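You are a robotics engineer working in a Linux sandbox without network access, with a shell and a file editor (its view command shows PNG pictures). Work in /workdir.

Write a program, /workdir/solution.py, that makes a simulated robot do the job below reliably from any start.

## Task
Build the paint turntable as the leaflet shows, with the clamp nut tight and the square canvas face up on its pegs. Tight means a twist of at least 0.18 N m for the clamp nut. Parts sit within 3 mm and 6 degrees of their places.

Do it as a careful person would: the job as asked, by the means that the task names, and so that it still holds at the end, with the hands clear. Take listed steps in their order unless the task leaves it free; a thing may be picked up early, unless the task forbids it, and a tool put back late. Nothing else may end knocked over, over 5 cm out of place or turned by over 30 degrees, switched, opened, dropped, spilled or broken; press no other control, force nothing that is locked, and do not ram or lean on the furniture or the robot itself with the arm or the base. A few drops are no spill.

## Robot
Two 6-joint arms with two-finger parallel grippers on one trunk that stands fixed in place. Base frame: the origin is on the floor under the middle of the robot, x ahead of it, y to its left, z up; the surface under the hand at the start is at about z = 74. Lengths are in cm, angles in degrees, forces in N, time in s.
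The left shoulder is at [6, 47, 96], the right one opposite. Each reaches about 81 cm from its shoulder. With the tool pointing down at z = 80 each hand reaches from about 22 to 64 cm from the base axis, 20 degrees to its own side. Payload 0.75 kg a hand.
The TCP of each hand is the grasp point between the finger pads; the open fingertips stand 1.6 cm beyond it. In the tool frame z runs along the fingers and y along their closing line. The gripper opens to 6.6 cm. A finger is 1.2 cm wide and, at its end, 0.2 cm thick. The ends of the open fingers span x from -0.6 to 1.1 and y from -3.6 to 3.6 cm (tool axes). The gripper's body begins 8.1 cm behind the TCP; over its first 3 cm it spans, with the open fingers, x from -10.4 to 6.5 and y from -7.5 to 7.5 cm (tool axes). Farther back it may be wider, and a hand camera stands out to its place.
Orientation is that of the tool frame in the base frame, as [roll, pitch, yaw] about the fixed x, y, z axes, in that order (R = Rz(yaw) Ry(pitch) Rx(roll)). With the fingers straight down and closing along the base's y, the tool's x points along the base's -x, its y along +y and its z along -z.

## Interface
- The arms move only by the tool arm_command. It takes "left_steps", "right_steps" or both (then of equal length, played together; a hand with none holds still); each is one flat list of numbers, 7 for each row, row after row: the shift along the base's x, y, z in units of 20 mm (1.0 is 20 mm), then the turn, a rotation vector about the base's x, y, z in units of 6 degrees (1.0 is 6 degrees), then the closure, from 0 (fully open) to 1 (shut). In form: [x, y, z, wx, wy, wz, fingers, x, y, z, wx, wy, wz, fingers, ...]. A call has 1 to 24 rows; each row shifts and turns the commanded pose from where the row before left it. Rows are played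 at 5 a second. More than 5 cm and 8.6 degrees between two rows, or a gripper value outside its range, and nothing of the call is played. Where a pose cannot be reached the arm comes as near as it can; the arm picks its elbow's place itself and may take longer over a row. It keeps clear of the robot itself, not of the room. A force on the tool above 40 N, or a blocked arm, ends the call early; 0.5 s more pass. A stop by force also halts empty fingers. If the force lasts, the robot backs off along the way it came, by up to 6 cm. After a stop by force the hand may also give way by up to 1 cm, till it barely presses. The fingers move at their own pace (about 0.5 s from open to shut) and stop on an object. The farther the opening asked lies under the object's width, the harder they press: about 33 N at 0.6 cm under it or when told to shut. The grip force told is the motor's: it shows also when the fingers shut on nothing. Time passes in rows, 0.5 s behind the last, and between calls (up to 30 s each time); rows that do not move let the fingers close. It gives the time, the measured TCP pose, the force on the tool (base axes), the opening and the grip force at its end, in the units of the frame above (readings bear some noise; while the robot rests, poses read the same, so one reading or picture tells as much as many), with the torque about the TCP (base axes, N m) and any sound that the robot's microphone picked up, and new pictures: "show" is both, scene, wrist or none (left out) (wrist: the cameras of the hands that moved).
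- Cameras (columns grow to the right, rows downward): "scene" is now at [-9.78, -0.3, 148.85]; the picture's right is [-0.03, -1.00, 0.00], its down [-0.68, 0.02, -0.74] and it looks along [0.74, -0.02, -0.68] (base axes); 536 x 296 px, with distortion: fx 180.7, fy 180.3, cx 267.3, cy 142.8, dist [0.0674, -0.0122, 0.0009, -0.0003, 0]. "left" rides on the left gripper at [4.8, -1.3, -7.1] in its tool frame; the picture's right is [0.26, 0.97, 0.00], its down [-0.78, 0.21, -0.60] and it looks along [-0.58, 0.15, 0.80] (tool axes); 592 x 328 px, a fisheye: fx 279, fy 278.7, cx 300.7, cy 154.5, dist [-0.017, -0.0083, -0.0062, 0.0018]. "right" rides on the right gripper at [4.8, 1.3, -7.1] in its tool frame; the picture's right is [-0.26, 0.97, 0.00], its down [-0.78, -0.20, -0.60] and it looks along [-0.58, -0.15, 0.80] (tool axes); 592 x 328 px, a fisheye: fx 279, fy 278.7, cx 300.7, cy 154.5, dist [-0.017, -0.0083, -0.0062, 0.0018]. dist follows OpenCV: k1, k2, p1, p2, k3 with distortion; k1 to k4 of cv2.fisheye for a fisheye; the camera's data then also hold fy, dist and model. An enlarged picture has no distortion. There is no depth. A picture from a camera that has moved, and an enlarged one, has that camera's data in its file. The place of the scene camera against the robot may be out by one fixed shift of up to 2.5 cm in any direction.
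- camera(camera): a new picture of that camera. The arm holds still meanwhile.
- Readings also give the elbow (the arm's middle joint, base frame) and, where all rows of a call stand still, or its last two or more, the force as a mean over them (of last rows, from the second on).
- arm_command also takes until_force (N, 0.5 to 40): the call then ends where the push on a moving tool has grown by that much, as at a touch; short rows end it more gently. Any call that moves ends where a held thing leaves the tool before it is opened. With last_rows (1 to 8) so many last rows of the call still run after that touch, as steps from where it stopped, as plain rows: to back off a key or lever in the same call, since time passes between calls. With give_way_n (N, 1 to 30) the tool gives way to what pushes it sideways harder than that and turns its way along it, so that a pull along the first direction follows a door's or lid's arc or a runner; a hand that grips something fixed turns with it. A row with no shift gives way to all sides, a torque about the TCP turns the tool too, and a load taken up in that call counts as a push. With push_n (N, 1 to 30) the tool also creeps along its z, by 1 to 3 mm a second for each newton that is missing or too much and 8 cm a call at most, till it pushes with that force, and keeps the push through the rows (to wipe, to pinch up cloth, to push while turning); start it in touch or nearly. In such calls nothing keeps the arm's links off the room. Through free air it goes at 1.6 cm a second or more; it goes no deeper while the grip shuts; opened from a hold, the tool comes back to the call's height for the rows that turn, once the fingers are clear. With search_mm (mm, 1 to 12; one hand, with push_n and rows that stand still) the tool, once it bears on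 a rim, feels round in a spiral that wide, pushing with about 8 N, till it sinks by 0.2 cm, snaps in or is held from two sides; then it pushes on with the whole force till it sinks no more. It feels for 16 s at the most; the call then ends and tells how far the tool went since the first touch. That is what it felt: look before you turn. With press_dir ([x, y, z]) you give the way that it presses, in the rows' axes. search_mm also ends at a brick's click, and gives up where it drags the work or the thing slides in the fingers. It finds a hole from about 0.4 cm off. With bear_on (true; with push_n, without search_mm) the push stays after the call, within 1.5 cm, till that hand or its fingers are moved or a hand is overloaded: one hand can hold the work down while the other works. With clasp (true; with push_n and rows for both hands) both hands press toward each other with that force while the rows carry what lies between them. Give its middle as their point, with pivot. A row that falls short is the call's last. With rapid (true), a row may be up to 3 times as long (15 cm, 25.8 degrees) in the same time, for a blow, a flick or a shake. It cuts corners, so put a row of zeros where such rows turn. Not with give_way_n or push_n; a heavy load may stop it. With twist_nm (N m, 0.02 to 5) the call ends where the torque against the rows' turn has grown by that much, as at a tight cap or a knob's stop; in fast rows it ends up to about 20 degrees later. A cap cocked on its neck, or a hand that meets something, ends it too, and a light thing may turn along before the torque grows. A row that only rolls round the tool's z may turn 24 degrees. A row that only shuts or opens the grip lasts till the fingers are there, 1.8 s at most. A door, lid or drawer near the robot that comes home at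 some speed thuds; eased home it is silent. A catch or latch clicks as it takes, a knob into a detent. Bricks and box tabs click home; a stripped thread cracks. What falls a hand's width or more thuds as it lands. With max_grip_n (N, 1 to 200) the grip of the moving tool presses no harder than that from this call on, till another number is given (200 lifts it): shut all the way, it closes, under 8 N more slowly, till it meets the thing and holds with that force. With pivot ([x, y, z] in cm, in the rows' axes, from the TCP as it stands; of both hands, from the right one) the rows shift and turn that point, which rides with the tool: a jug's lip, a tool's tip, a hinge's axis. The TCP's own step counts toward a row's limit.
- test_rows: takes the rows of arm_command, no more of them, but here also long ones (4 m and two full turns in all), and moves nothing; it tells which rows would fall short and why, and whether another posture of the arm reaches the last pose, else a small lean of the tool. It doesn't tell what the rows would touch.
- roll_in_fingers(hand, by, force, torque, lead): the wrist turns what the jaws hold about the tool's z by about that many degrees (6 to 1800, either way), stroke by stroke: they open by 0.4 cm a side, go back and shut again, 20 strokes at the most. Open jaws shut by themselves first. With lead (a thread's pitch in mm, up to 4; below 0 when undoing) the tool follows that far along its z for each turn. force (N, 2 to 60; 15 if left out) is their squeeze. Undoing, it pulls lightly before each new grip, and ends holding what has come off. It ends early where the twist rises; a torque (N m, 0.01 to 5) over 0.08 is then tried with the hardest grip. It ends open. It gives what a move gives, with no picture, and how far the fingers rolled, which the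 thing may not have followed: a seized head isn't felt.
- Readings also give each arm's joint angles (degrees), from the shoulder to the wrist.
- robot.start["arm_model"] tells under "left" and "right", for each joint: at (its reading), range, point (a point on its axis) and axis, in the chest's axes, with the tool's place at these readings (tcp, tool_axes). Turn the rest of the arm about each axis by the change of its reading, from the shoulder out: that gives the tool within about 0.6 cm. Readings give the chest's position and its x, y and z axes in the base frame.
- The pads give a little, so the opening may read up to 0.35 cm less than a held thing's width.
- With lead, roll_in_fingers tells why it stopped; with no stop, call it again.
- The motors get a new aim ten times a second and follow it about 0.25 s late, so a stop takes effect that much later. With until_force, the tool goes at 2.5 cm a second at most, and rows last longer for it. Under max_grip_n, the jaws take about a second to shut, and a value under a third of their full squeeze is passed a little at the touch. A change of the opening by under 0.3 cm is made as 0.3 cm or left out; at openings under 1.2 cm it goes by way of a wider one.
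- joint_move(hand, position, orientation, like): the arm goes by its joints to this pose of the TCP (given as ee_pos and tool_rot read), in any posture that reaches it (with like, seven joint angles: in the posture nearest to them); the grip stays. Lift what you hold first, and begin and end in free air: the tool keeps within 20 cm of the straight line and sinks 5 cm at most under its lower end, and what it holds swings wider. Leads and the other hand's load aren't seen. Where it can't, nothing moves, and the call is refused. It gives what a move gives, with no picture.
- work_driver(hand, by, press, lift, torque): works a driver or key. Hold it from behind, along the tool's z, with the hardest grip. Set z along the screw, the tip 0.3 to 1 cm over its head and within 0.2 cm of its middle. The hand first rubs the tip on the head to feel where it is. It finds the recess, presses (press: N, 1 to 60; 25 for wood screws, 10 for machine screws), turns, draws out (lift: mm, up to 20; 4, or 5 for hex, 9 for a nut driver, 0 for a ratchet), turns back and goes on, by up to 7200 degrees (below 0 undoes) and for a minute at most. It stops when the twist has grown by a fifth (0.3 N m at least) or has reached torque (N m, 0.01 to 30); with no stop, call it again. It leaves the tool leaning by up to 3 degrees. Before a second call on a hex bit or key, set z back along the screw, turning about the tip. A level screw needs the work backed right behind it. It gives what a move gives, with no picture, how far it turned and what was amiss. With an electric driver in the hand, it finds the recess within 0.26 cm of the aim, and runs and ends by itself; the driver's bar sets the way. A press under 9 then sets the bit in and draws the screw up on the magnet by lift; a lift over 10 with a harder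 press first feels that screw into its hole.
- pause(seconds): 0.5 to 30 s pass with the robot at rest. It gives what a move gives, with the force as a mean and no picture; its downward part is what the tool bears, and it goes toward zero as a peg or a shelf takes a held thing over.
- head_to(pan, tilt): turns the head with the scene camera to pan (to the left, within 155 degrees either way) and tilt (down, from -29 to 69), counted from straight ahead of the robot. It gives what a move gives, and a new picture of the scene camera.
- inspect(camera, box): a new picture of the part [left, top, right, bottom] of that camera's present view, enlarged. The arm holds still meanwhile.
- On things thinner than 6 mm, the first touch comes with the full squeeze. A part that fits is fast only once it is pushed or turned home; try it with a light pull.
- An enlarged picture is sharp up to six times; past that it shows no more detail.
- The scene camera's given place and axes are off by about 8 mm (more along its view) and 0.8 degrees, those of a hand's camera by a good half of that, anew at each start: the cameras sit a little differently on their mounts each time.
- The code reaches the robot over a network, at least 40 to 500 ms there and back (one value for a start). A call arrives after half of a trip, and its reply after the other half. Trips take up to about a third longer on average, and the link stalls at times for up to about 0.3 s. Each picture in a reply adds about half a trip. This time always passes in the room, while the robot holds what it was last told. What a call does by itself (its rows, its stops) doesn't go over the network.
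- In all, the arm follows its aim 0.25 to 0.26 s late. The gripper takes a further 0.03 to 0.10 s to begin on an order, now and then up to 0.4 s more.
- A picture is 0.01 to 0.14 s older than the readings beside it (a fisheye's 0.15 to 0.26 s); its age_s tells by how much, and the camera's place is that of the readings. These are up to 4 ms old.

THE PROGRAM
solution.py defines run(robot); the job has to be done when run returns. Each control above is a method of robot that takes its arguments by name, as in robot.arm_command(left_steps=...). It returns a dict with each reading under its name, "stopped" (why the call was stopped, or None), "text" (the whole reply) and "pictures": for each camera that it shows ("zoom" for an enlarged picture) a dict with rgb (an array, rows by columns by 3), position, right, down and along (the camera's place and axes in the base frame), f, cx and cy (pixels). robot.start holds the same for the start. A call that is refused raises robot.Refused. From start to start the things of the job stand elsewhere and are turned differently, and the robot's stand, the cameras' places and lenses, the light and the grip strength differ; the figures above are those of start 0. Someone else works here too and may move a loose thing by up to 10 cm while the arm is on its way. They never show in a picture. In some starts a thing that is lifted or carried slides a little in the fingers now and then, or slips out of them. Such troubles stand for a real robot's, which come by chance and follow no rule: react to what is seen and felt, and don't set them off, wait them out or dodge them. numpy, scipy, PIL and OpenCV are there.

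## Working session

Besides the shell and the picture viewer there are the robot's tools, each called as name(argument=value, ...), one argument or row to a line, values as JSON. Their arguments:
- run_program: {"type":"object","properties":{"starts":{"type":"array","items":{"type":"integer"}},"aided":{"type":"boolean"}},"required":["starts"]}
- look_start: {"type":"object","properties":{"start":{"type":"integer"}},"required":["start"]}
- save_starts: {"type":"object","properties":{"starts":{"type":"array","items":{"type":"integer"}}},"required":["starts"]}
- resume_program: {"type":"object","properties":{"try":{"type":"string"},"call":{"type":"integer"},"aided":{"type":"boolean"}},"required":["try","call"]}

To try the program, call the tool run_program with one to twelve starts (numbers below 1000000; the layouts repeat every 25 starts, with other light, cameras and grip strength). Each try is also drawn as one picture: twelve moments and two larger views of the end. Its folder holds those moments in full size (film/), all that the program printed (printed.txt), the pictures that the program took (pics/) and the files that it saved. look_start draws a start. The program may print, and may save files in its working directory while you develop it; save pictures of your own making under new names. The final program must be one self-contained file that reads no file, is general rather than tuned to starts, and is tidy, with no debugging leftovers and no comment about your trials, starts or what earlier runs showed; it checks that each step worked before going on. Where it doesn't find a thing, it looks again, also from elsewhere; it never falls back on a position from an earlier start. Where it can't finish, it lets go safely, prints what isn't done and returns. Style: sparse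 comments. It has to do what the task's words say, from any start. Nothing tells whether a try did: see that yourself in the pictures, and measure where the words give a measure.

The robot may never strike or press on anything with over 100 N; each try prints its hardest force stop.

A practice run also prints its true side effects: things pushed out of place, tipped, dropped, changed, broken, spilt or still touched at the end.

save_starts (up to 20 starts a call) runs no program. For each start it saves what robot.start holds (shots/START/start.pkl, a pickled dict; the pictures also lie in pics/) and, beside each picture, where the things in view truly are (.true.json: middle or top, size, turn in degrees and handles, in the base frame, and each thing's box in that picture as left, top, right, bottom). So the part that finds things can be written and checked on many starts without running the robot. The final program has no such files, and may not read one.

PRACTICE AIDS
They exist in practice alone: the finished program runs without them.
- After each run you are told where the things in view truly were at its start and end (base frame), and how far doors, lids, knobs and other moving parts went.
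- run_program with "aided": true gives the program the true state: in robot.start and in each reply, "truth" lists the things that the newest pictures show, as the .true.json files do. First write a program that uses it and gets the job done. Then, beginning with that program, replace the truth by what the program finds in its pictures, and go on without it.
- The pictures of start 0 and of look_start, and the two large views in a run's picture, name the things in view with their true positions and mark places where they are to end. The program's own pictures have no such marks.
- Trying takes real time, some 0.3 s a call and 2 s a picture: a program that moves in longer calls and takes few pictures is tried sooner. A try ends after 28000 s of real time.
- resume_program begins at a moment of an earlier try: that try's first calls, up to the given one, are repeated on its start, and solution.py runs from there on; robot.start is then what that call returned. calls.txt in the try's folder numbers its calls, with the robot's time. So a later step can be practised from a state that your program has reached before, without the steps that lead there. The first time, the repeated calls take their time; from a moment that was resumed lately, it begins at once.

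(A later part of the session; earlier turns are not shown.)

run_program(
  starts=[0],
  aided=true,
)

```text
start 0: the program ran to its end; ended at 160 s after 82 calls; force stops 0; side effects: none; picture: runs/016_start0/film.png
truly, at the start (base frame, cm): thrust bearing middle [30.4, 17.9, 75.4], turned 171.0 degrees; turntable hub middle [40.3, 24.5, 77.5], turned -90.0 degrees; turntable arm middle [51.3, 28.6, 75.5], turned -80.0 degrees; turntable arm middle [56.8, 26.0, 75.5], turned -90.0 degrees; thick washer middle [43.8, 15.3, 75.1], turned 20.0 degrees; canvas peg middle [40.2, 19.5, 77.0], turned -88.0 degrees; canvas peg middle [61.5, 31.9, 77.0], turned -167.0 degrees; canvas peg middle [48.7, 14.2, 77.0], turned -155.0 degrees; canvas peg middle [29.1, 27.6, 77.0], turned 117.0 degrees; square canvas middle [45.8, -41.6, 82.5], turned -90.0 degrees; splash wall middle [45.8, -21.9, 80.4], turned 0.0 degrees; splash wall middle [45.8, -26.4, 80.4], turned 0.0 degrees; splash wall middle [45.8, -30.9, 80.4], turned 0.0 degrees; splash wall middle [45.8, -35.4, 80.4], turned 0.0 degrees; clamp nut middle [63.6, 27.0, 75.2], turned 63.0 degrees; turntable base middle [45.8, -4.0, 77.2], turned -90.0 degrees
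truly, at the end (base frame, cm): thrust bearing middle [30.4, 17.9, 75.4], turned 171.0 degrees; turntable hub middle [40.3, 24.5, 77.5], turned -90.0 degrees; turntable arm middle [51.3, 28.6, 75.5], turned -80.0 degrees; turntable arm middle [56.8, 26.0, 75.5], turned -90.0 degrees; thick washer middle [43.8, 15.3, 75.1], turned 20.0 degrees; canvas peg middle [40.2, 19.5, 77.0], turned -88.0 degrees; canvas peg middle [61.5, 31.9, 77.0], turned -167.0 degrees; canvas peg middle [48.7, 14.2, 77.0], turned -155.0 degrees; canvas peg middle [29.1, 27.6, 77.0], turned 117.0 degrees; square canvas middle [45.8, -41.6, 82.5], turned -90.0 degrees; splash wall middle [45.8, -21.9, 80.4], turned 0.0 degrees; splash wall middle [45.8, -26.4, 80.4], turned 0.0 degrees; splash wall middle [45.8, -30.9, 80.4], turned 0.0 degrees; splash wall middle [45.8, -35.4, 80.4], turned 0.0 degrees; clamp nut middle [63.6, 27.0, 75.2], turned 63.0 degrees; turntable base middle [45.8, -4.0, 77.2], turned -90.0 degrees
04  0.2 ] [0.05 0.09 0.27] [0.1  0.   0.13] [-0.24 -0.12 -0.11]
[0, 0, -0.3] [0.1  0.1  0.29] [-0.11 -0.03  0.06] [0.   0.06 0.24] [-0.2   0.08  0.1 ]
[0.1, 0, 0] [0.03 0.16 0.18] [0.08 0.12 0.37] [-0.02  0.04 -0.13] [-0.12 -0.36  0.17]
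[0, 0.1, 0] [0.02 0.16 0.08] [-0.05  0.01 -0.03] [-0.06 -0.   -0.03] [-0.06 -0.38  0.02]
[-0.2, 0, 0] [-0.03 -0.04 -0.07] [-0.1   0.05 -0.05] [-0.02  0.06  0.01] [-0.27 -0.29  0.05]
[0, 0, 2] [-0.06 -0.06 -0.32] [0.01 0.04 0.12] [-0.02 -0.02 -0.24] [-0.64 -0.37 -0.01]
rest [ 0.01  0.06 -0.08]
go [ 0.12 -0.13  0.3   0.08 -0.07 -0.02]
   0 [-0.12  0.14 -0.05  0.41  0.45  0.17]
   1 [ 0.03  0.08 -0.01  0.02 -0.2   0.17]
   2 [-0.06  0.09 -0.01 -0.11 -0.1   0.12]
   3 [-0.15  0.17  0.01 -0.43 -0.32 -0.08]
  fr [ 0.07  0.11 -2.15 -0.1   0.2   0.29  0.21  0.97  0.54  0.08  0.48  0.19] [-0.45 -0.18  0.1 ]
[0, 0, -0.3] [ 0.02  0.05 -0.07] [-0.    0.06 -0.08] [-0.01  0.06  0.44] [-0.61 -0.81 -0.5 ]
[0, 0, -0.3] [-0.15  0.04 -0.01] [-0.08  0.23  0.1 ] [-0.06 -0.04  0.06] [-0.8  -0.02  0.03]
[0, 0, -0.3] [-0.   -0.    0.05] [-0.03 -0.    0.05] [-0.03  0.01  0.08] [-0.42 -0.35 -0.4 ]
[0.1, 0, 0] [-0.01 -0.02 -0.32] [-0.05 -0.01 -0.14] [-0.01  0.   -0.08] [-0.75 -0.7  -0.38]
[0, 0.1, 0] [-0.04  0.09 -0.14] [-0.1   0.07 -0.13] [-0.02 -0.    0.3 ] [-0.22 -1.12 -0.55]
[-0.2, 0, 0] [-0.07  0.    0.21] [-0.01  0.08  0.21] [-0.08  0.04  0.12] [-0.44 -0.68 -0.21]
[0, 0, 2] [ 0.02  0.08 -0.06] [-0.11  0.   -0.1 ] [ 0.1   0.07 -0.01] [-0.69 -1.01 -0.55]
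rest [0.05 0.06 0.01]
go [ 0.25  0.12  0.75  0.52 -0.77 -0.07]
   0 [-0.04 -0.05 -0.44 -0.7   0.95  0.18]
   1 [-0.04 -0.01 -0.11 -0.38  0.6   0.2 ]
   2 [-0.12  0.03  0.02 -0.42  0.5  -0.1 ]
   3 [-0.11  0.07  0.03 -0.49  0.3  -0.15]
  fr [-0.01  0.13 -1.11 -0.04 -0.32  0.18  0.22  0.67  0.47  0.16  0.39  0.14] [-0.46 -0.14  0.25]
[0, 0, -0.3] [-0.01  0.11  0.08] [-0.12  0.09  0.09] [-0.07  0.12  0.08] [-0.01  0.18  0.14]
[0, 0, -0.3] [-0.05  0.03  0.26] [0.   0.06 0.11] [-0.06  0.01 -0.01] [-0.59  0.12  0.08]
[0, 0, -0.3] [-0.09 -0.07 -0.16] [-0.02  0.03 -0.04] [-0.04  0.03 -0.02] [-0.27 -0.45  0.03]
[0.1, 0, 0] [-0.02  0.04 -0.  ] [-0.02  0.03  0.01] [-0.02  0.03  0.01] [-0.28 -0.86 -0.07]
[0, 0.1, 0] [-0.06  0.05  0.02] [-0.01  0.01  0.03] [-0.02  0.02  0.01] [-0.41 -1.11  0.03]
[-0.2, 0, 0] [0.03 0.04 0.03] [-0.06 -0.04  0.04] [-0.04 -0.    0.05] [-0.55 -0.55 -0.02]
[0, 0, 2] [0.05 0.07 0.07] [-0.06 -0.02  0.02] [0.02 0.04 0.03] [-0.86 -0.52 -0.09]
rest [-0.01  0.03  0.04]
75.28006529808044
```

```bash
cd /workdir; ls; wc -l src/*.py dev.py
```

```text
__pycache__
dev.py
kin.py
pics
runs
shots
solution.py
src
start0
tmp
tools
xl.py
Joints creep toward the command (tau~25 s) and the READINGS FOLLOW it (no hidden backlash; true-read const to 0.2mm). Picture is 0.22 s old: wait 0.5 s extra after a move. Fisheye centre -0.5 px.
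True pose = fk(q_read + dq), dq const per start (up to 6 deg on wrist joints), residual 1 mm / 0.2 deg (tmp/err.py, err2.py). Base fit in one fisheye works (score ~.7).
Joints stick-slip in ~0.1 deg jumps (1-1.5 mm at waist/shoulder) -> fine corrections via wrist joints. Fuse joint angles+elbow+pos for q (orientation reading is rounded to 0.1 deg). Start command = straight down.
   94 src/a_geom.py
  143 src/b_solid.py
   36 src/c_models.py
  165 src/d_vision.py
  175 src/e_arm.py
   56 dev.py
  669 total
```

```bash
cd /workdir; cat src/a_geom.py src/b_solid.py src/c_models.py
```

```text
"""Builds the paint turntable. Lengths are in cm, angles in radians unless named otherwise."""
import itertools

import cv2
import numpy as np
from scipy.spatial import ConvexHull
from scipy.spatial.transform import Rotation

DEG = np.pi / 180
EX, EY, EZ = np.eye(3)
TABLE, BOARD = 74.0, 74.9


class Trouble(Exception):
    """A step did not work."""


# ---------------------------------------------------------------- rigid motions

def unit(v):
    v = np.asarray(v, float)
    return v / np.maximum(np.linalg.norm(v, axis=-1, keepdims=True), 1e-12)


def turn(vector):
    return cv2.Rodrigues(np.asarray(vector, float))[0]


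def rotvec(R):
    return Rotation.from_matrix(R).as_rotvec()


def pose(p=(0, 0, 0), R=None):
    T = np.eye(4)
    T[:3, 3] = p
    if R is not None:
        T[:3, :3] = R
    return T


def inv(T):
    return pose(-T[:3, :3].T @ T[:3, 3], T[:3, :3].T)


def apply(T, points):
    return np.asarray(points, float) @ T[:3, :3].T + T[:3, 3]


def spin(angle):
    return pose(R=turn(EZ * angle))


def shifted(T, d):
    return pose(T[:3, 3] + d, T[:3, :3])


def nudged(T, x):
    return pose(T[:3, 3] + x[:3], turn(x[3:]) @ T[:3, :3])


def offset(T, origin):
    """The shift and turn that lead from origin to T."""
    return np.r_[T[:3, 3] - origin[:3, 3], rotvec(T[:3, :3] @ origin[:3, :3].T)]


def swing(a, b):
    """The shortest turn that lays direction a on direction b."""
    axis = np.cross(a, b)
    if np.linalg.norm(axis) < 1e-9:
        axis = np.cross(a, EX if abs(a[0]) < 0.9 else EY)
    return turn(unit(axis) * angle_between(a, b))


def angle_between(a, b):
    return np.arccos(np.clip(unit(a) @ unit(b), -1, 1))


def heading(v):
    return np.arctan2(v[1], v[0])


def flat(angle):
    return np.array([np.cos(angle), np.sin(angle), 0.0])


def wrap(angle, period=2 * np.pi):
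    return (angle + period / 2) % period - period / 2


def tool_axes(yaw, lean):
    """Fingers down, then leaning by `lean` toward the heading `yaw`; the closing line stays level."""
    return turn(EZ * yaw) @ turn(EY * (np.pi - lean))


# ---------------------------------------------------------------- solids and their outlines

def segment(a, b, step):
    a, b = np.asarray(a, float), np.asarray(b, float)
    n = max(2, int(np.linalg.norm(b - a) / step))
    return np.c_[a + np.outer((np.arange(n) + 0.5) / n, b - a), np.tile(unit(b - a), (n, 1))]


def circle(centre, radius, step):
    n = max(12, int(2 * np.pi * radius / step))
    c, s = np.cos(np.arange(n) * 2 * np.pi / n), np.sin(np.arange(n) * 2 * np.pi / n)
    return np.c_[centre + radius * np.c_[c, s, 0 * c], -s, c, 0 * c]


def loop(corners, step):
    return np.vstack([segment(a, b, step) for a, b in zip(corners, np.roll(corners, 1, 0))])


def moved(T, edges):
    return np.c_[apply(T, edges[:, :3]), edges[:, 3:] @ T[:3, :3].T]


def slab(start, way, lo, hi):
    way = np.where(np.abs(way) < 1e-9, 1e-9, way)
    a, b = (lo - start) / way, (hi - start) / way
    return np.minimum(a, b), np.maximum(a, b)


class Block:
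    def __init__(self, a, b):
        self.lo, self.hi = np.minimum(a, b).astype(float), np.maximum(a, b).astype(float)

    def edges(self, eye, step):
        corners = np.array(list(itertools.product(*zip(self.lo, self.hi))))
        return np.vstack([segment(corners[i], corners[i | k], step)
                          for i in range(8) for k in (1, 2, 4) if not i & k])

    def hides(self, points, eye):
        near, far = slab(points, eye - points, self.lo + 0.01, self.hi - 0.01)
        return np.maximum(near.max(1), 0) < np.minimum(far.min(1), 1)

    def distance(self, points):
        d = np.maximum(self.lo - points, points - self.hi)
        return np.linalg.norm(np.maximum(d, 0), axis=1) + np.minimum(d.max(1), 0)


class Round:
    """An upright cylinder or cone."""

    def __init__(self, z0, z1, radius, top_radius=None):
        self.z, self.r = (z0, z1), (radius, top_radius or radius)

    def edges(self, eye, step):
        out = [circle(EZ * z, r, step) for z, r in zip(self.z, self.r)]
        here = np.interp(0, *zip(*sorted(zip(self.z, self.r)))) if self.r[0] == self.r[1] else (
            self.r[0] + (self.r[1] - self.r[0]) * (eye[2] - self.z[0]) / (self.z[1] - self.z[0]))
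        if abs(here) < np.hypot(*eye[:2]):
            for side in (-1, 1):
                out_way = flat(heading(eye) + side * np.arccos(here / np.hypot(*eye[:2])))
                out.append(segment(*[out_way * r + EZ * z for z, r in zip(self.z, self.r)], step))
        return np.vstack(out)

    def hides(self, points, eye):
        way = eye - points
        a = np.maximum((way[:, :2] ** 2).sum(1), 1e-9)
        b = (way[:, :2] * points[:, :2]).sum(1)
        disc = b * b - a * ((points[:, :2] ** 2).sum(1) - (min(self.r) - 0.01) ** 2)
        root = np.sqrt(np.maximum(disc, 0))
        near, far = slab(points[:, 2], way[:, 2], self.z[0] + 0.01, self.z[1] - 0.01)
        return np.maximum(np.maximum(near, (-b - root) / a), 0) < np.minimum(np.minimum(far, (root - b) / a), 1)

    def distance(self, points):
        d = np.c_[np.hypot(points[:, 0], points[:, 1]) - max(self.r),
                  np.maximum(self.z[0] - points[:, 2], points[:, 2] - self.z[1])]
        return np.linalg.norm(np.maximum(d, 0), axis=1) + np.minimum(d.max(1), 0)


class Hull:
    """A convex body; with `sharp` its creases count as outline, else only its silhouette."""

    def __init__(self, corners, sharp=False):
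        self.corners, self.sharp = np.asarray(corners, float), sharp
        self.hull = ConvexHull(self.corners)

    def edges(self, eye, step):
        planes, beside = self.hull.equations, self.hull.neighbors
        facing = planes @ np.r_[eye, 1] > 0
        crease = (planes[:, None, :3] * planes[beside, :3]).sum(2) < 0.99
        drawn = ~facing[beside] | (self.sharp & crease & (beside > np.arange(len(planes))[:, None]))
        return np.vstack([segment(*self.corners[np.delete(self.hull.simplices[i], k)], step)
                          for i, k in np.argwhere(drawn & facing[:, None])] + [np.zeros((0, 6))])

    def hides(self, points, eye):
        planes = self.hull.equations
        out, rate = points @ planes[:, :3].T + planes[:, 3] + 0.01, (eye - points) @ planes[:, :3].T
        at = -out / np.where(np.abs(rate) < 1e-9, 1e-9, rate)
        return np.where(rate < 0, at, 0).max(1).clip(0) < np.where(rate >= 0, at, 1).min(1).clip(None, 1)

    def distance(self, points):
        return (points @ self.hull.equations[:, :3].T + self.hull.equations[:, 3]).max(1)


class Solid:
    """Blocks and rounds that make one body, with further lines drawn on its faces."""

    def __init__(self, pieces, marks=(), step=0.15):
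        self.pieces, self.marks, self.step = pieces, list(marks), step

    def edges(self, eye):
        found = np.vstack([p.edges(eye, self.step) for p in self.pieces] + self.marks)
        return found[~self.hides(found[:, :3], eye)]

    def hides(self, points, eye):
        return np.any([p.hides(points, eye) for p in self.pieces] + [np.zeros(len(points), bool)], axis=0)

    def distance(self, points):
        return np.min([p.distance(points) for p in self.pieces], axis=0)


class Group:
    """Solids at given poses that are seen as one body."""

    def __init__(self, members):
        self.members = members

    def edges(self, eye):
        out = []
        for i, (solid, T) in enumerate(self.members):
            found = moved(T, solid.edges(apply(inv(T), eye)))
            out.append(found[~Group(self.members[:i] + self.members[i + 1:]).hides(found[:, :3], eye)])
        return np.vstack(out)

    def hides(self, points, eye):
        hidden = np.zeros(len(points), bool)
        for solid, T in self.members:
            back = inv(T)
            hidden |= solid.hides(apply(back, points), apply(back, eye))
        return hidden

    def distance(self, points):
        return np.min([solid.distance(apply(inv(T), points)) for solid, T in self.members], axis=0)


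# ---------------------------------------------------------------- the kit's parts and the gripper

PLATE, POST, BOSS, SPINDLE, SLOT = 1.2, 4.0, 1.8, 4.6, 12.8


def post_model():
    cheeks = [Hull([np.r_[(u, SLOT + side * v)[::way], z] for u in (9.8, 12.2)
                    for v, z in ((0.59, PLATE), (0.59, POST), (0.385, POST), (0.18, POST - 0.2), (0.18, PLATE))], True)
              for side in (-1, 1) for way in (-1, 1)]
    return Solid([Block((12.21, 12.21, PLATE), (13.39, 13.39, POST))] + cheeks, step=0.25)


def finger_corners(gap, side):
    blade = [(-0.306, 0, 1.7), (0.7, 0, 1.7), (-0.289, 0.181, 1.7), (0.683, 0.181, 1.7),
             (-2.342, 0.567, -4), (1.3, 0.567, -4), (1.825, 2.694, -4), (-1.5, 2.694, -4)]
    root = [(x, u, z) for x, z in ((1.5, -3.5), (2.1, -4.0), (2.2, -8), (-3.3, -8), (-2.3, -3.8)) for u in (0.5, 2.9)]
    return [(np.array(piece) + [0, gap / 2 - 0.01, 0]) * [1, side, 1] for piece in (blade, root)]


class Fingers(Solid):
    """Both fingers in the tool's frame; only the blades' clean edges count as outline."""

    def __init__(self, gap):
        super().__init__([Hull(finger_corners(gap, side)[0]) for side in (-1, 1)], step=0.07)

    def edges(self, eye):
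        found = super().edges(eye)
        return found[(found[:, 2] > -1.8) | ((found[:, 0] < 0) & (found[:, 2] > -3.9))]


PLATE_MODEL = Solid([Block((-14.47, -14.47, 0.3), (14.47, 14.47, PLATE - 0.03))], step=0.25)
SPINDLE_MODEL = Solid([Round(PLATE, BOSS, 2.2), Round(BOSS, 4.4, 0.6), Round(4.4, SPINDLE, 0.6, 0.46)], step=0.12)
POST_MODEL = post_model()
BASE = Group([(PLATE_MODEL, pose()), (SPINDLE_MODEL, pose())] + [(POST_MODEL, spin(k * np.pi / 2)) for k in range(4)])
```

```bash
cd /workdir; cat src/d_vision.py src/e_arm.py dev.py
```

```text
# ---------------------------------------------------------------- pictures and outline fitting

class View:
    """A picture; T is the camera's pose as far as it is known, `blind` marks pixels not to be used."""

    def __init__(self, picture):
        self.rgb = np.asarray(picture["rgb"])
        tone = np.float32(255) * (self.rgb.astype(np.float32) / 255) ** np.float32(0.7)
        self.tone = cv2.GaussianBlur(tone, (0, 0), 0.8)
        axes = np.array([picture["right"], picture["down"], picture["along"]], float).T
        self.T = pose(picture["position"], turn(rotvec(axes)))
        self.f = np.array([picture["f"], picture.get("fy", picture["f"])], float)
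        self.centre = np.array([picture["cx"], picture["cy"]], float)
        self.model, self.dist = picture.get("model"), picture.get("dist")
        self.height, self.width = self.rgb.shape[:2]
        self.maps, self.body = {}, None
        self.blind = np.zeros((self.height, self.width), np.uint8)
        if self.model == "fisheye":
            self.centre -= 0.5
            v, u = np.mgrid[:self.height, :self.width]
            self.blind[np.hypot(u - self.width / 2, v - self.height / 2) > 0.48 * self.width] = 1

    def project(self, P):
        """Pixels of points given in the camera's axes."""
        if self.model == "fisheye":
            r = np.maximum(np.hypot(P[..., 0], P[..., 1]), 1e-9)
            t = np.minimum(np.arctan2(r, P[..., 2]), 1.35)
            k, s = self.dist, t * t
            xy = P[..., :2] * (t * (1 + s * (k[0] + s * (k[1] + s * (k[2] + s * k[3])))) / r)[..., None]
        else:
            xy = P[..., :2] / np.maximum(P[..., 2:], 1e-3)
            if self.model:
                s = np.minimum((xy ** 2).sum(-1, keepdims=True), 3.5)
                xy = xy * (1 + s * (self.dist[0] + s * self.dist[1]))
        return self.centre + self.f * xy

    def pixels(self, points):
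        return self.project(apply(inv(self.T), points))

    def usable(self, uv, margin=2):
        inside = ((uv >= margin) & (uv <= [self.width - 1 - margin, self.height - 1 - margin])).all(-1)
        at = np.where(inside[..., None], np.rint(uv), 0).astype(int)
        return inside & (self.blind[at[..., 1], at[..., 0]] == 0)

    def sample(self, image, uv):
        uv = uv.astype(np.float32)
        return cv2.remap(image, uv[..., 0], uv[..., 1], cv2.INTER_LINEAR, borderMode=cv2.BORDER_REPLICATE)


class Trace:
    """A body's outline laid over a picture, with the picture's edges found across it."""

    def __init__(self, view, body, T, reach, screen=None):
        eye = view.T[:3, 3]
        edges = body.edges(apply(inv(T), eye))
        world = moved(T, edges)
        self.all = len(edges)
        uv = view.pixels(world[:, :3])
        keep = view.usable(uv) & ((world[:, :3] - eye) @ view.T[:3, 2] > 1)
        if screen is not None:
            keep &= ~screen.hides(world[:, :3], eye)
        self.view, self.local, world, self.uv = view, edges[keep, :3], world[keep], uv[keep]
        along = unit(view.pixels(world[:, :3] + 0.01 * world[:, 3:]) - self.uv)
        self.normal = along[:, ::-1] * [1, -1]
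        self.shift, self.strength = np.zeros((2, len(along), 4))
        if len(along):
            self.find_edges(along, reach)

    def find_edges(self, along, reach):
        ticks = np.arange(-reach - 2, reach + 3)
        line = self.uv[:, None] + self.normal[:, None] * ticks[:, None]
        colour = sum(self.view.sample(self.view.tone, line + k * along[:, None]) for k in (-1.5, 0, 1.5)) / 3
        slope = np.linalg.norm(colour[:, 2:] - colour[:, :-2], axis=2) / 2
        a, b, c = slope[:, :-2], slope[:, 1:-1], slope[:, 2:]
        peak = np.where((b > a) & (b >= c) & self.view.usable(line[:, 2:-2], 0), b, 0)
        where = ticks[2:-2] + 0.5 * (a - c) / np.minimum(a - 2 * b + c, -1e-6)
        best = np.argsort(-peak, axis=1)[:, :4]
        self.shift = np.take_along_axis(where, best, 1)
        peak = np.maximum(np.take_along_axis(peak, best, 1) - 1.0, 0)
        self.strength = peak ** 2 / (peak ** 2 + 9.0)

    def across(self, T):
        return ((self.view.pixels(apply(T, self.local)) - self.uv) * self.normal).sum(1)

    def misses(self, T, spread):
        """For each point the distance to its likeliest edge, and how well that edge matches."""
        gap = self.shift - self.across(T)[:, None]
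        match = self.strength * np.exp(-0.5 * (gap / spread) ** 2)
        best = match.argmax(1)[:, None]
        return np.take_along_axis(gap, best, 1)[:, 0], np.take_along_axis(match, best, 1)[:, 0]

    def slopes(self, T):
        now = self.across(T)
        return np.array([self.across(nudged(T, x)) - now for x in np.eye(6) * 1e-4]).T * 1e4


class Fit:
    """The pose T at which a body's outline best matches the pictures, held near `prior` by `sigma`."""

    def __init__(self, views, body, start, sigma, reaches=(10, 4), prior=None, screen=None):
        self.T, self.score, self.count, self.seen = start, 0.0, 0, 0.0
        prior = start if prior is None else prior
        sigma = np.asarray(sigma, float)
        held = np.diag(1 / sigma ** 2) if sigma.ndim == 1 else np.linalg.inv(sigma)
        self.cov = np.linalg.inv(held)
        for reach in reaches:
            traces = [Trace(view, view.body or body, self.T, reach, screen) for view in views]
            whole = sum(t.all for t in traces)
            traces = [t for t in traces if len(t.uv)]
            if sum(len(t.uv) for t in traces) < 12:
                self.score, self.count = 0.0, 0
                return
            J = np.vstack([t.slopes(self.T) for t in traces])
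            for spread in np.maximum(reach * np.array([0.6, 0.5, 0.4, 0.3, 0.25, 0.2]), 0.8):
                miss, match = np.hstack([t.misses(self.T, spread) for t in traces])
                weight = match / (2 * spread) ** 2
                normal = J.T @ (J * weight[:, None]) + held
                self.T = nudged(self.T, np.linalg.solve(normal, J.T @ (weight * miss) - held @ offset(self.T, prior)))
        self.cov = np.linalg.inv(normal)
        match = np.hstack([t.misses(self.T, 1.0)[1] for t in traces])
        self.score, self.count, self.seen = match.mean(), len(match), len(match) / whole


def edge_maps(view, slack):
    """For eight directions, how clearly an edge runs across that direction near each pixel."""
    if slack not in view.maps:
        gx, gy = (cv2.Sobel(view.tone, cv2.CV_32F, a, 1 - a, ksize=3) / 8 for a in (1, 0))
        xx, xy, yy = (cv2.blur((a * b).sum(2), (3, 3)) for a, b in ((gx, gx), (gx, gy), (gy, gy)))
        disc = cv2.getStructuringElement(cv2.MORPH_ELLIPSE, (2 * slack + 1,) * 2)
        maps = []
        for k in range(8):
            c, s = np.float32(np.cos(k * np.pi / 4)), np.float32(np.sin(k * np.pi / 4))
            aligned = np.maximum((xx - yy) * c + 2 * xy * s - 0.6 * (xx + yy), 0) * 2.5
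            clear = aligned / (aligned + 25)
            maps.append(0.7 * cv2.dilate(clear, disc) + 0.3 * cv2.blur(clear, (slack + 1 | 1,) * 2))
        view.maps[slack] = np.where(view.blind, 0.25, np.array(maps))
    return view.maps[slack]


def search(view, body, poses, shifts, slack, keep=3, screen=None):
    """The best few of `poses` moved by any of `shifts`, by how much of the outline falls on edges."""
    maps, eye, found = edge_maps(view, slack), view.T[:3, 3], []
    for T in poses:
        world = moved(T, body.edges(apply(inv(T), eye)))
        if screen is not None:
            world = world[~screen.hides(world[:, :3], eye)]
        world = world[::len(world) // 150 + 1]
        if not len(world):
            continue
        along = view.pixels(world[:, :3] + 0.01 * world[:, 3:]) - view.pixels(world[:, :3])
        bins = np.rint(np.arctan2(-along[:, 0], along[:, 1]) / (np.pi / 8)).astype(int) % 8
        uv = np.rint(view.pixels(world[None, :, :3] + shifts[:, None])).astype(int)
        at = np.clip(uv, 0, [view.width - 1, view.height - 1])
        score = np.where((at == uv).all(2), maps[bins, at[..., 1], at[..., 0]], 0.2).mean(1)
        for _ in range(keep):
            best = score.argmax()
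            found.append((score[best], shifted(T, shifts[best])))
            score[np.abs(uv[:, ::8] - uv[best, ::8]).mean((1, 2)) < slack] = 0
    return [T for _, T in sorted(found, key=lambda item: -item[0])[:keep]]


def lattice(step, *halves):
    return np.array(list(itertools.product(*[step * np.arange(-int(h / step), int(h / step) + 1) for h in halves])))


# ---------------------------------------------------------------- the arms

UPPER, FOREARM, HAND = np.array([5.955, 0, 30.0]), 30.0, 19.98
JOINT_LOW, JOINT_HIGH = np.array([[-170, -100, 15, -168, -100, -168], [170, 68, 170, 168, 120, 168]]) * DEG
OPENING = 6.6
FINE = (1, 1, 0.3, 3, 3, 3)


def about_y(a):
    return np.array([[np.cos(a), 0, np.sin(a)], [0, 1, 0], [-np.sin(a), 0, np.cos(a)]])


def about_z(a):
    return np.array([[np.cos(a), -np.sin(a), 0], [np.sin(a), np.cos(a), 0], [0, 0, 1]])


def forward(shoulder, q):
    upper = about_z(q[0]) @ about_y(q[1])
    fore = upper @ about_y(q[2])
    tool = fore @ about_z(q[3]) @ about_y(q[4]) @ about_z(q[5])
    return pose(shoulder + upper @ UPPER + fore[:, 2] * FOREARM + tool[:, 2] * HAND, tool)


def inverse(shoulder, T, near):
    """The joint angles for tool pose T with the wrist posture that lies closest to `near`."""
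    wrist = T[:3, 3] - T[:3, 2] * HAND - shoulder
    upper, kink = np.linalg.norm(UPPER), np.arctan2(UPPER[0], UPPER[2])
    bend = np.arccos(np.clip((wrist @ wrist - upper ** 2 - FOREARM ** 2) / (2 * upper * FOREARM), -1, 1))
    lift = (np.arctan2(np.hypot(*wrist[:2]), wrist[2]) - kink
            - np.arctan2(FOREARM * np.sin(bend), upper + FOREARM * np.cos(bend)))
    M = (about_z(heading(wrist)) @ about_y(lift + bend + kink)).T @ T[:3, :3]
    roll, pitch, twist = np.arctan2(M[1, 2], M[0, 2]), np.arccos(np.clip(M[2, 2], -1, 1)), np.arctan2(M[2, 1], -M[2, 0])
    if abs(wrap(roll - near[3])) > np.pi / 2:
        roll, pitch, twist = wrap(roll + np.pi), -pitch, wrap(twist + np.pi)
    return np.array([heading(wrist), lift, bend + kink, roll, pitch, twist])


def jacobian(shoulder, q, point=(0, 0, 0)):
    """How a point of the tool shifts and how the tool turns with each joint."""
    now = forward(shoulder, q) @ pose(point)
    return np.array([offset(forward(shoulder, q + d) @ pose(point), now) for d in np.eye(6) * 1e-5]).T * 1e5


def between(A, B, step=3.0, turn_step=6 * DEG):
    """Poses along the straight way from A to B, without A."""
    way = offset(B, A)
    n = int(max(np.linalg.norm(way[:3]) / step, np.linalg.norm(way[3:]) / turn_step)) + 1
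    return [nudged(A, way * k / n) for k in range(1, n + 1)]


class Friction:
    """Learns by how much each joint's command has to lead it.

    The state holds each joint's sag, its friction band, and a shift of the commanded pose as a whole.
    """

    def __init__(self):
        self.state = np.r_[np.array([0, -0.4, -0.2, 0, 0, 0, 0.22, 0.75, 0.35, 0.2, 0.25, 0.22]) * DEG, 0, 0, 0]
        self.cov = np.diag(np.r_[np.array([0.1, 0.5, 0.4, 0.2, 0.3, 0.2] + [0.05, 0.15, 0.1, 0.05, 0.05, 0.05]) * DEG,
                                 0.4, 0.4, 0.4] ** 2)

    def lead(self, way):
        return self.state[:6] + self.state[6:12] * way

    def loosen(self, travel, shift=0.0):
        sag = (0.01 * DEG + 0.01 * travel) * np.array([0.3, 1, 1, 0.7, 1, 0.5])
        self.cov += np.diag(np.r_[sag, 0.3 * sag, [shift] * 3] ** 2)

    def learn(self, way, surplus, J):
        """`surplus` tells how far each joint fell short of its goal."""
        rows = np.c_[np.eye(6), np.diag(way), np.linalg.solve(J.T @ J + 1e-3 * np.eye(6), J[:3].T)][way != 0]
        gain = self.cov @ rows.T @ np.linalg.inv(rows @ self.cov @ rows.T + np.eye(len(rows)) * (0.06 * DEG) ** 2)
        self.state = self.state + gain @ surplus[way != 0]
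        self.cov = self.cov - gain @ rows @ self.cov
        self.state[6:12] = np.clip(self.state[6:12], 0.08 * DEG, 1.4 * DEG)


class Arm:
    """One arm, moved in true poses: `zero` holds what its joint readings lack of the truth."""

    def __init__(self, robot, name):
        self.robot, self.name, self.side = robot, name, 1 if name == "left" else -1
        self.shoulder = np.array([6.0, 47 * self.side, robot.start["chest position"][2]])
        self.zero, self.friction = np.zeros(6), Friction()
        self.closure, self.squeeze = 0.0, 200
        self.take(robot.start)
        self.aim = self.led(self.read, 0)
        if np.linalg.norm(offset(self.told, pose(R=tool_axes(0, 0)))[3:]) < 2.5 * DEG:
            self.aim[:3, :3] = tool_axes(0, 0)

    def take(self, reply):
        """Blends the rounded readings into one set of joint angles."""
        told = {key[len(self.name) + 1:]: value for key, value in reply.items() if key.startswith(self.name + "_")}
        self.told = pose(told["ee_pos"], Rotation.from_euler("xyz", told["tool_rot"], degrees=True).as_matrix())
        q = np.delete(told["joint angles"], 2) * DEG * np.where([1, 0, 0, 1, 0, 1], -self.side, 1)
        weight = np.repeat([1 / 0.012, 1 / (0.05 * DEG)], 3)
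        J = jacobian(self.shoulder, q) * weight[:, None]
        miss = offset(self.told, forward(self.shoulder, q)) * weight
        self.read = q + np.linalg.solve(J.T @ J + np.eye(6) / (0.03 * DEG) ** 2, J.T @ miss)
        self.gap, self.grip_force, self.reply = told["finger_gap"], told["gripper_force"], reply

    @property
    def T(self):
        return forward(self.shoulder, self.read + self.zero)

    def joints(self, T, near=None):
        return inverse(self.shoulder, T, self.read if near is None else near) - self.zero

    def led(self, q, way):
        """The commanded pose that brings the joints to q when they come the given way."""
        return shifted(forward(self.shoulder, q + self.friction.lead(way)), self.friction.state[12:])

    def play(self, aims, **options):
        """Sends the commanded pose through `aims`."""
        poses = [self.aim]
        for aim in aims:
            poses += between(poses[-1], aim, 4.8, 8.4 * DEG)
        rows = [np.r_[offset(b, a) / ([2] * 3 + [6 * DEG] * 3), self.closure] for a, b in zip(poses, poses[1:])]
        for k in range(0, len(rows), 24):
            steps = [float(v) for v in np.concatenate(rows[k:k + 24])]
            self.take(self.robot.arm_command(**{self.name + "_steps": steps}, max_grip_n=self.squeeze, **options))
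            if self.reply["stopped"]:
                self.aim = self.led(self.read, 0)
                self.friction.loosen(60 * DEG, 0.6)
                raise Trouble(f"the {self.name} arm was stopped: {self.reply['stopped']}")
        self.aim = poses[-1]

    def follow(self, path, free=True):
        """Moves through joint angles, leading each joint by its friction, and eases off at the end."""
        start, aims, way = self.read, [], np.zeros(6)
        for q, last in zip(path, [start] + path):
            way = np.where(np.abs(q - last) > 0.02 * DEG, np.sign(q - last), way)
            aims.append(self.led(q, way))
        self.play(aims + aims[-1:] * 2 + [self.led(path[-1], 0)])
        if free:
            self.friction.loosen(np.abs(path[-1] - start).max())
            self.friction.learn(way, path[-1] - self.read, jacobian(self.shoulder, self.read))

    def go(self, *stops, step=3.0, free=True):
        poses, path = [self.T], [self.read]
        for T in stops:
            poses += between(poses[-1], T, step)
        for T in poses[1:]:
            path.append(self.joints(T, path[-1]))
        self.follow(path[1:], free)

    def error(self, T, point, weight):
        return offset(T @ pose(point), self.T @ pose(point)) * weight

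    def inch(self, T, point=(0, 0, 0), weight=FINE, free=True):
        """A small move with those joints that gain more than their stick-slip spoils."""
        J = jacobian(self.shoulder, self.read + self.zero, point) * np.array(weight)[:, None]
        error, options = self.error(T, point, weight), []
        for used in itertools.product((0, 1), repeat=6):
            K = J * used
            step = np.linalg.solve(K.T @ K + 1e-2 * np.eye(6), K.T @ error)
            options.append((((K @ step - error) ** 2).sum() + (K ** 2).sum() * (0.07 * DEG) ** 2, step))
        self.follow([self.read + min(options, key=lambda item: item[0])[1]], free)

    def settle(self, T, within=0.06, point=(0, 0, 0), weight=FINE, tries=7):
        for _ in range(tries):
            miss = np.linalg.norm(self.error(T, point, weight))
            if miss < within:
                return True
            self.go(T) if miss > 0.5 else self.inch(T, point, weight)
        return False

    def fingers(self, gap, squeeze=200):
        self.closure, self.squeeze = float(np.clip(1 - gap / OPENING, 0, 1)), squeeze
        self.play([self.aim] * 4)

    def rest(self, seconds=0.5):
        self.take(self.robot.pause(seconds=seconds))


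import glob, pickle, sys, json, os
_ns=globals()
for _f in sorted(glob.glob('/workdir/src/*.py')): exec(compile(open(_f).read(),_f,'exec'),_ns)
from tools.mont import mont
np.set_printoptions(precision=2,suppress=True,linewidth=200)
def draw(view,body,T,scale=1,screen=None,im=None,col=(0,255,0),gamma=0.7):
    if im is None:
        im=(255*(view.rgb[...,::-1]/255.)**gamma).astype(np.uint8); im=cv2.resize(np.ascontiguousarray(im),None,fx=scale,fy=scale,interpolation=cv2.INTER_CUBIC)
    if body is None: return im
    t=Trace(view,body,T,3,screen)
    if len(t.uv):
        m=t.misses(T,1.0)[1]
        for u,k in zip(t.uv,m):
            cv2.circle(im,tuple(int(v) for v in ((u+0.5)*scale-0.5)*16),12,col if k>0.3 else (0,0,255),-1,cv2.LINE_AA,4)
    return im
def loadpic(path):
    p=json.load(open(path[:-4]+'.json')); p['rgb']=np.ascontiguousarray(cv2.imread(path)[...,::-1]); return p
def readpose(r,h): return pose(r[h+'_ee_pos'],Rotation.from_euler('xyz',r[h+'_tool_rot'],degrees=True).as_matrix())
from scipy.spatial import cKDTree
def tune(make,x0,obs,sig,rounds=4,reaches=(6,3),sx=0.3,prior=None):
    """joint fit of model parameters x and the poses; obs=[[views],T,*extra]; make(x,*extra)->body"""
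    x=np.array(x0,float); x0=x.copy(); sig=np.asarray(sig,float)
    for it in range(rounds):
        A=np.diag(np.ones(len(x))/np.asarray(sx)**2); g=-A@(x-x0); sc=[]; memo={}
        def mk(k,ex):
            if (k,tuple(ex)) not in memo:
                xx=x.copy()
                if k>=0: xx[k]+=1e-4
                memo[k,tuple(ex)]=make(xx,*ex)
            return memo[k,tuple(ex)]
        def raw(b,eye): return np.vstack([p.edges(eye,b.step) for p in b.pieces]+b.marks)
        for o in obs:
            ex=o[2:] 
            for v in o[0]:
                if hasattr(v,'ex'): v.body=mk(-1,v.ex)
            F=Fit(o[0],mk(-1,getattr(o[0][0],'ex',ex)),o[1],sig,reaches[-1:] if it else reaches,prior=prior); o[1]=F.T; sc.append(F.score)
            Js=[];Ms=[];Ws=[]
            for v in o[0]:
                ex=getattr(v,'ex',ex)
                t=Trace(v,mk(-1,ex),F.T,reaches[0])
                if not len(t.uv): continue
                miss,match=t.misses(F.T,max(0.9,reaches[0]*0.5*0.6**it)); J=t.slopes(F.T); eye=apply(inv(F.T),v.T[:3,3])
                e0=raw(mk(-1,ex),eye); K=[]; i0=cKDTree(e0[:,:3]).query(t.local)[1]
                for k in range(len(x)):
                    e1=raw(mk(k,ex),eye)
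                    dd,i1=cKDTree(e1*[1,1,1,.01,.01,.01]).query(e0[i0]*[1,1,1,.01,.01,.01])
                    d=((v.pixels(apply(F.T,e1[i1,:3]))-t.uv)*t.normal).sum(1)*1e4
                    K.append(np.where(dd<2e-3,d,0))
                Js.append(np.c_[J,np.array(K).T]); Ms.append(miss); Ws.append(match)
            if not Js: continue
            J=np.vstack(Js); m=np.hstack(Ms); w=np.hstack(Ws)
            H=J.T@(J*w[:,None]); b=J.T@(w*m); H[:6,:6]+=np.diag(1/sig**2); b[:6]-=0 if prior is None else offset(F.T,prior)/sig**2
            S=H[6:,:6]@np.linalg.inv(H[:6,:6]); A+=H[6:,6:]-S@H[:6,6:]; g+=b[6:]-S@b[:6]
        x=x+np.linalg.solve(A,g)
    print('x',np.round(x,3).tolist(),'\nsd',np.round(np.sqrt(np.diag(np.linalg.inv(A))),3).tolist(),'\nscore',np.mean(sc))
    return x
```

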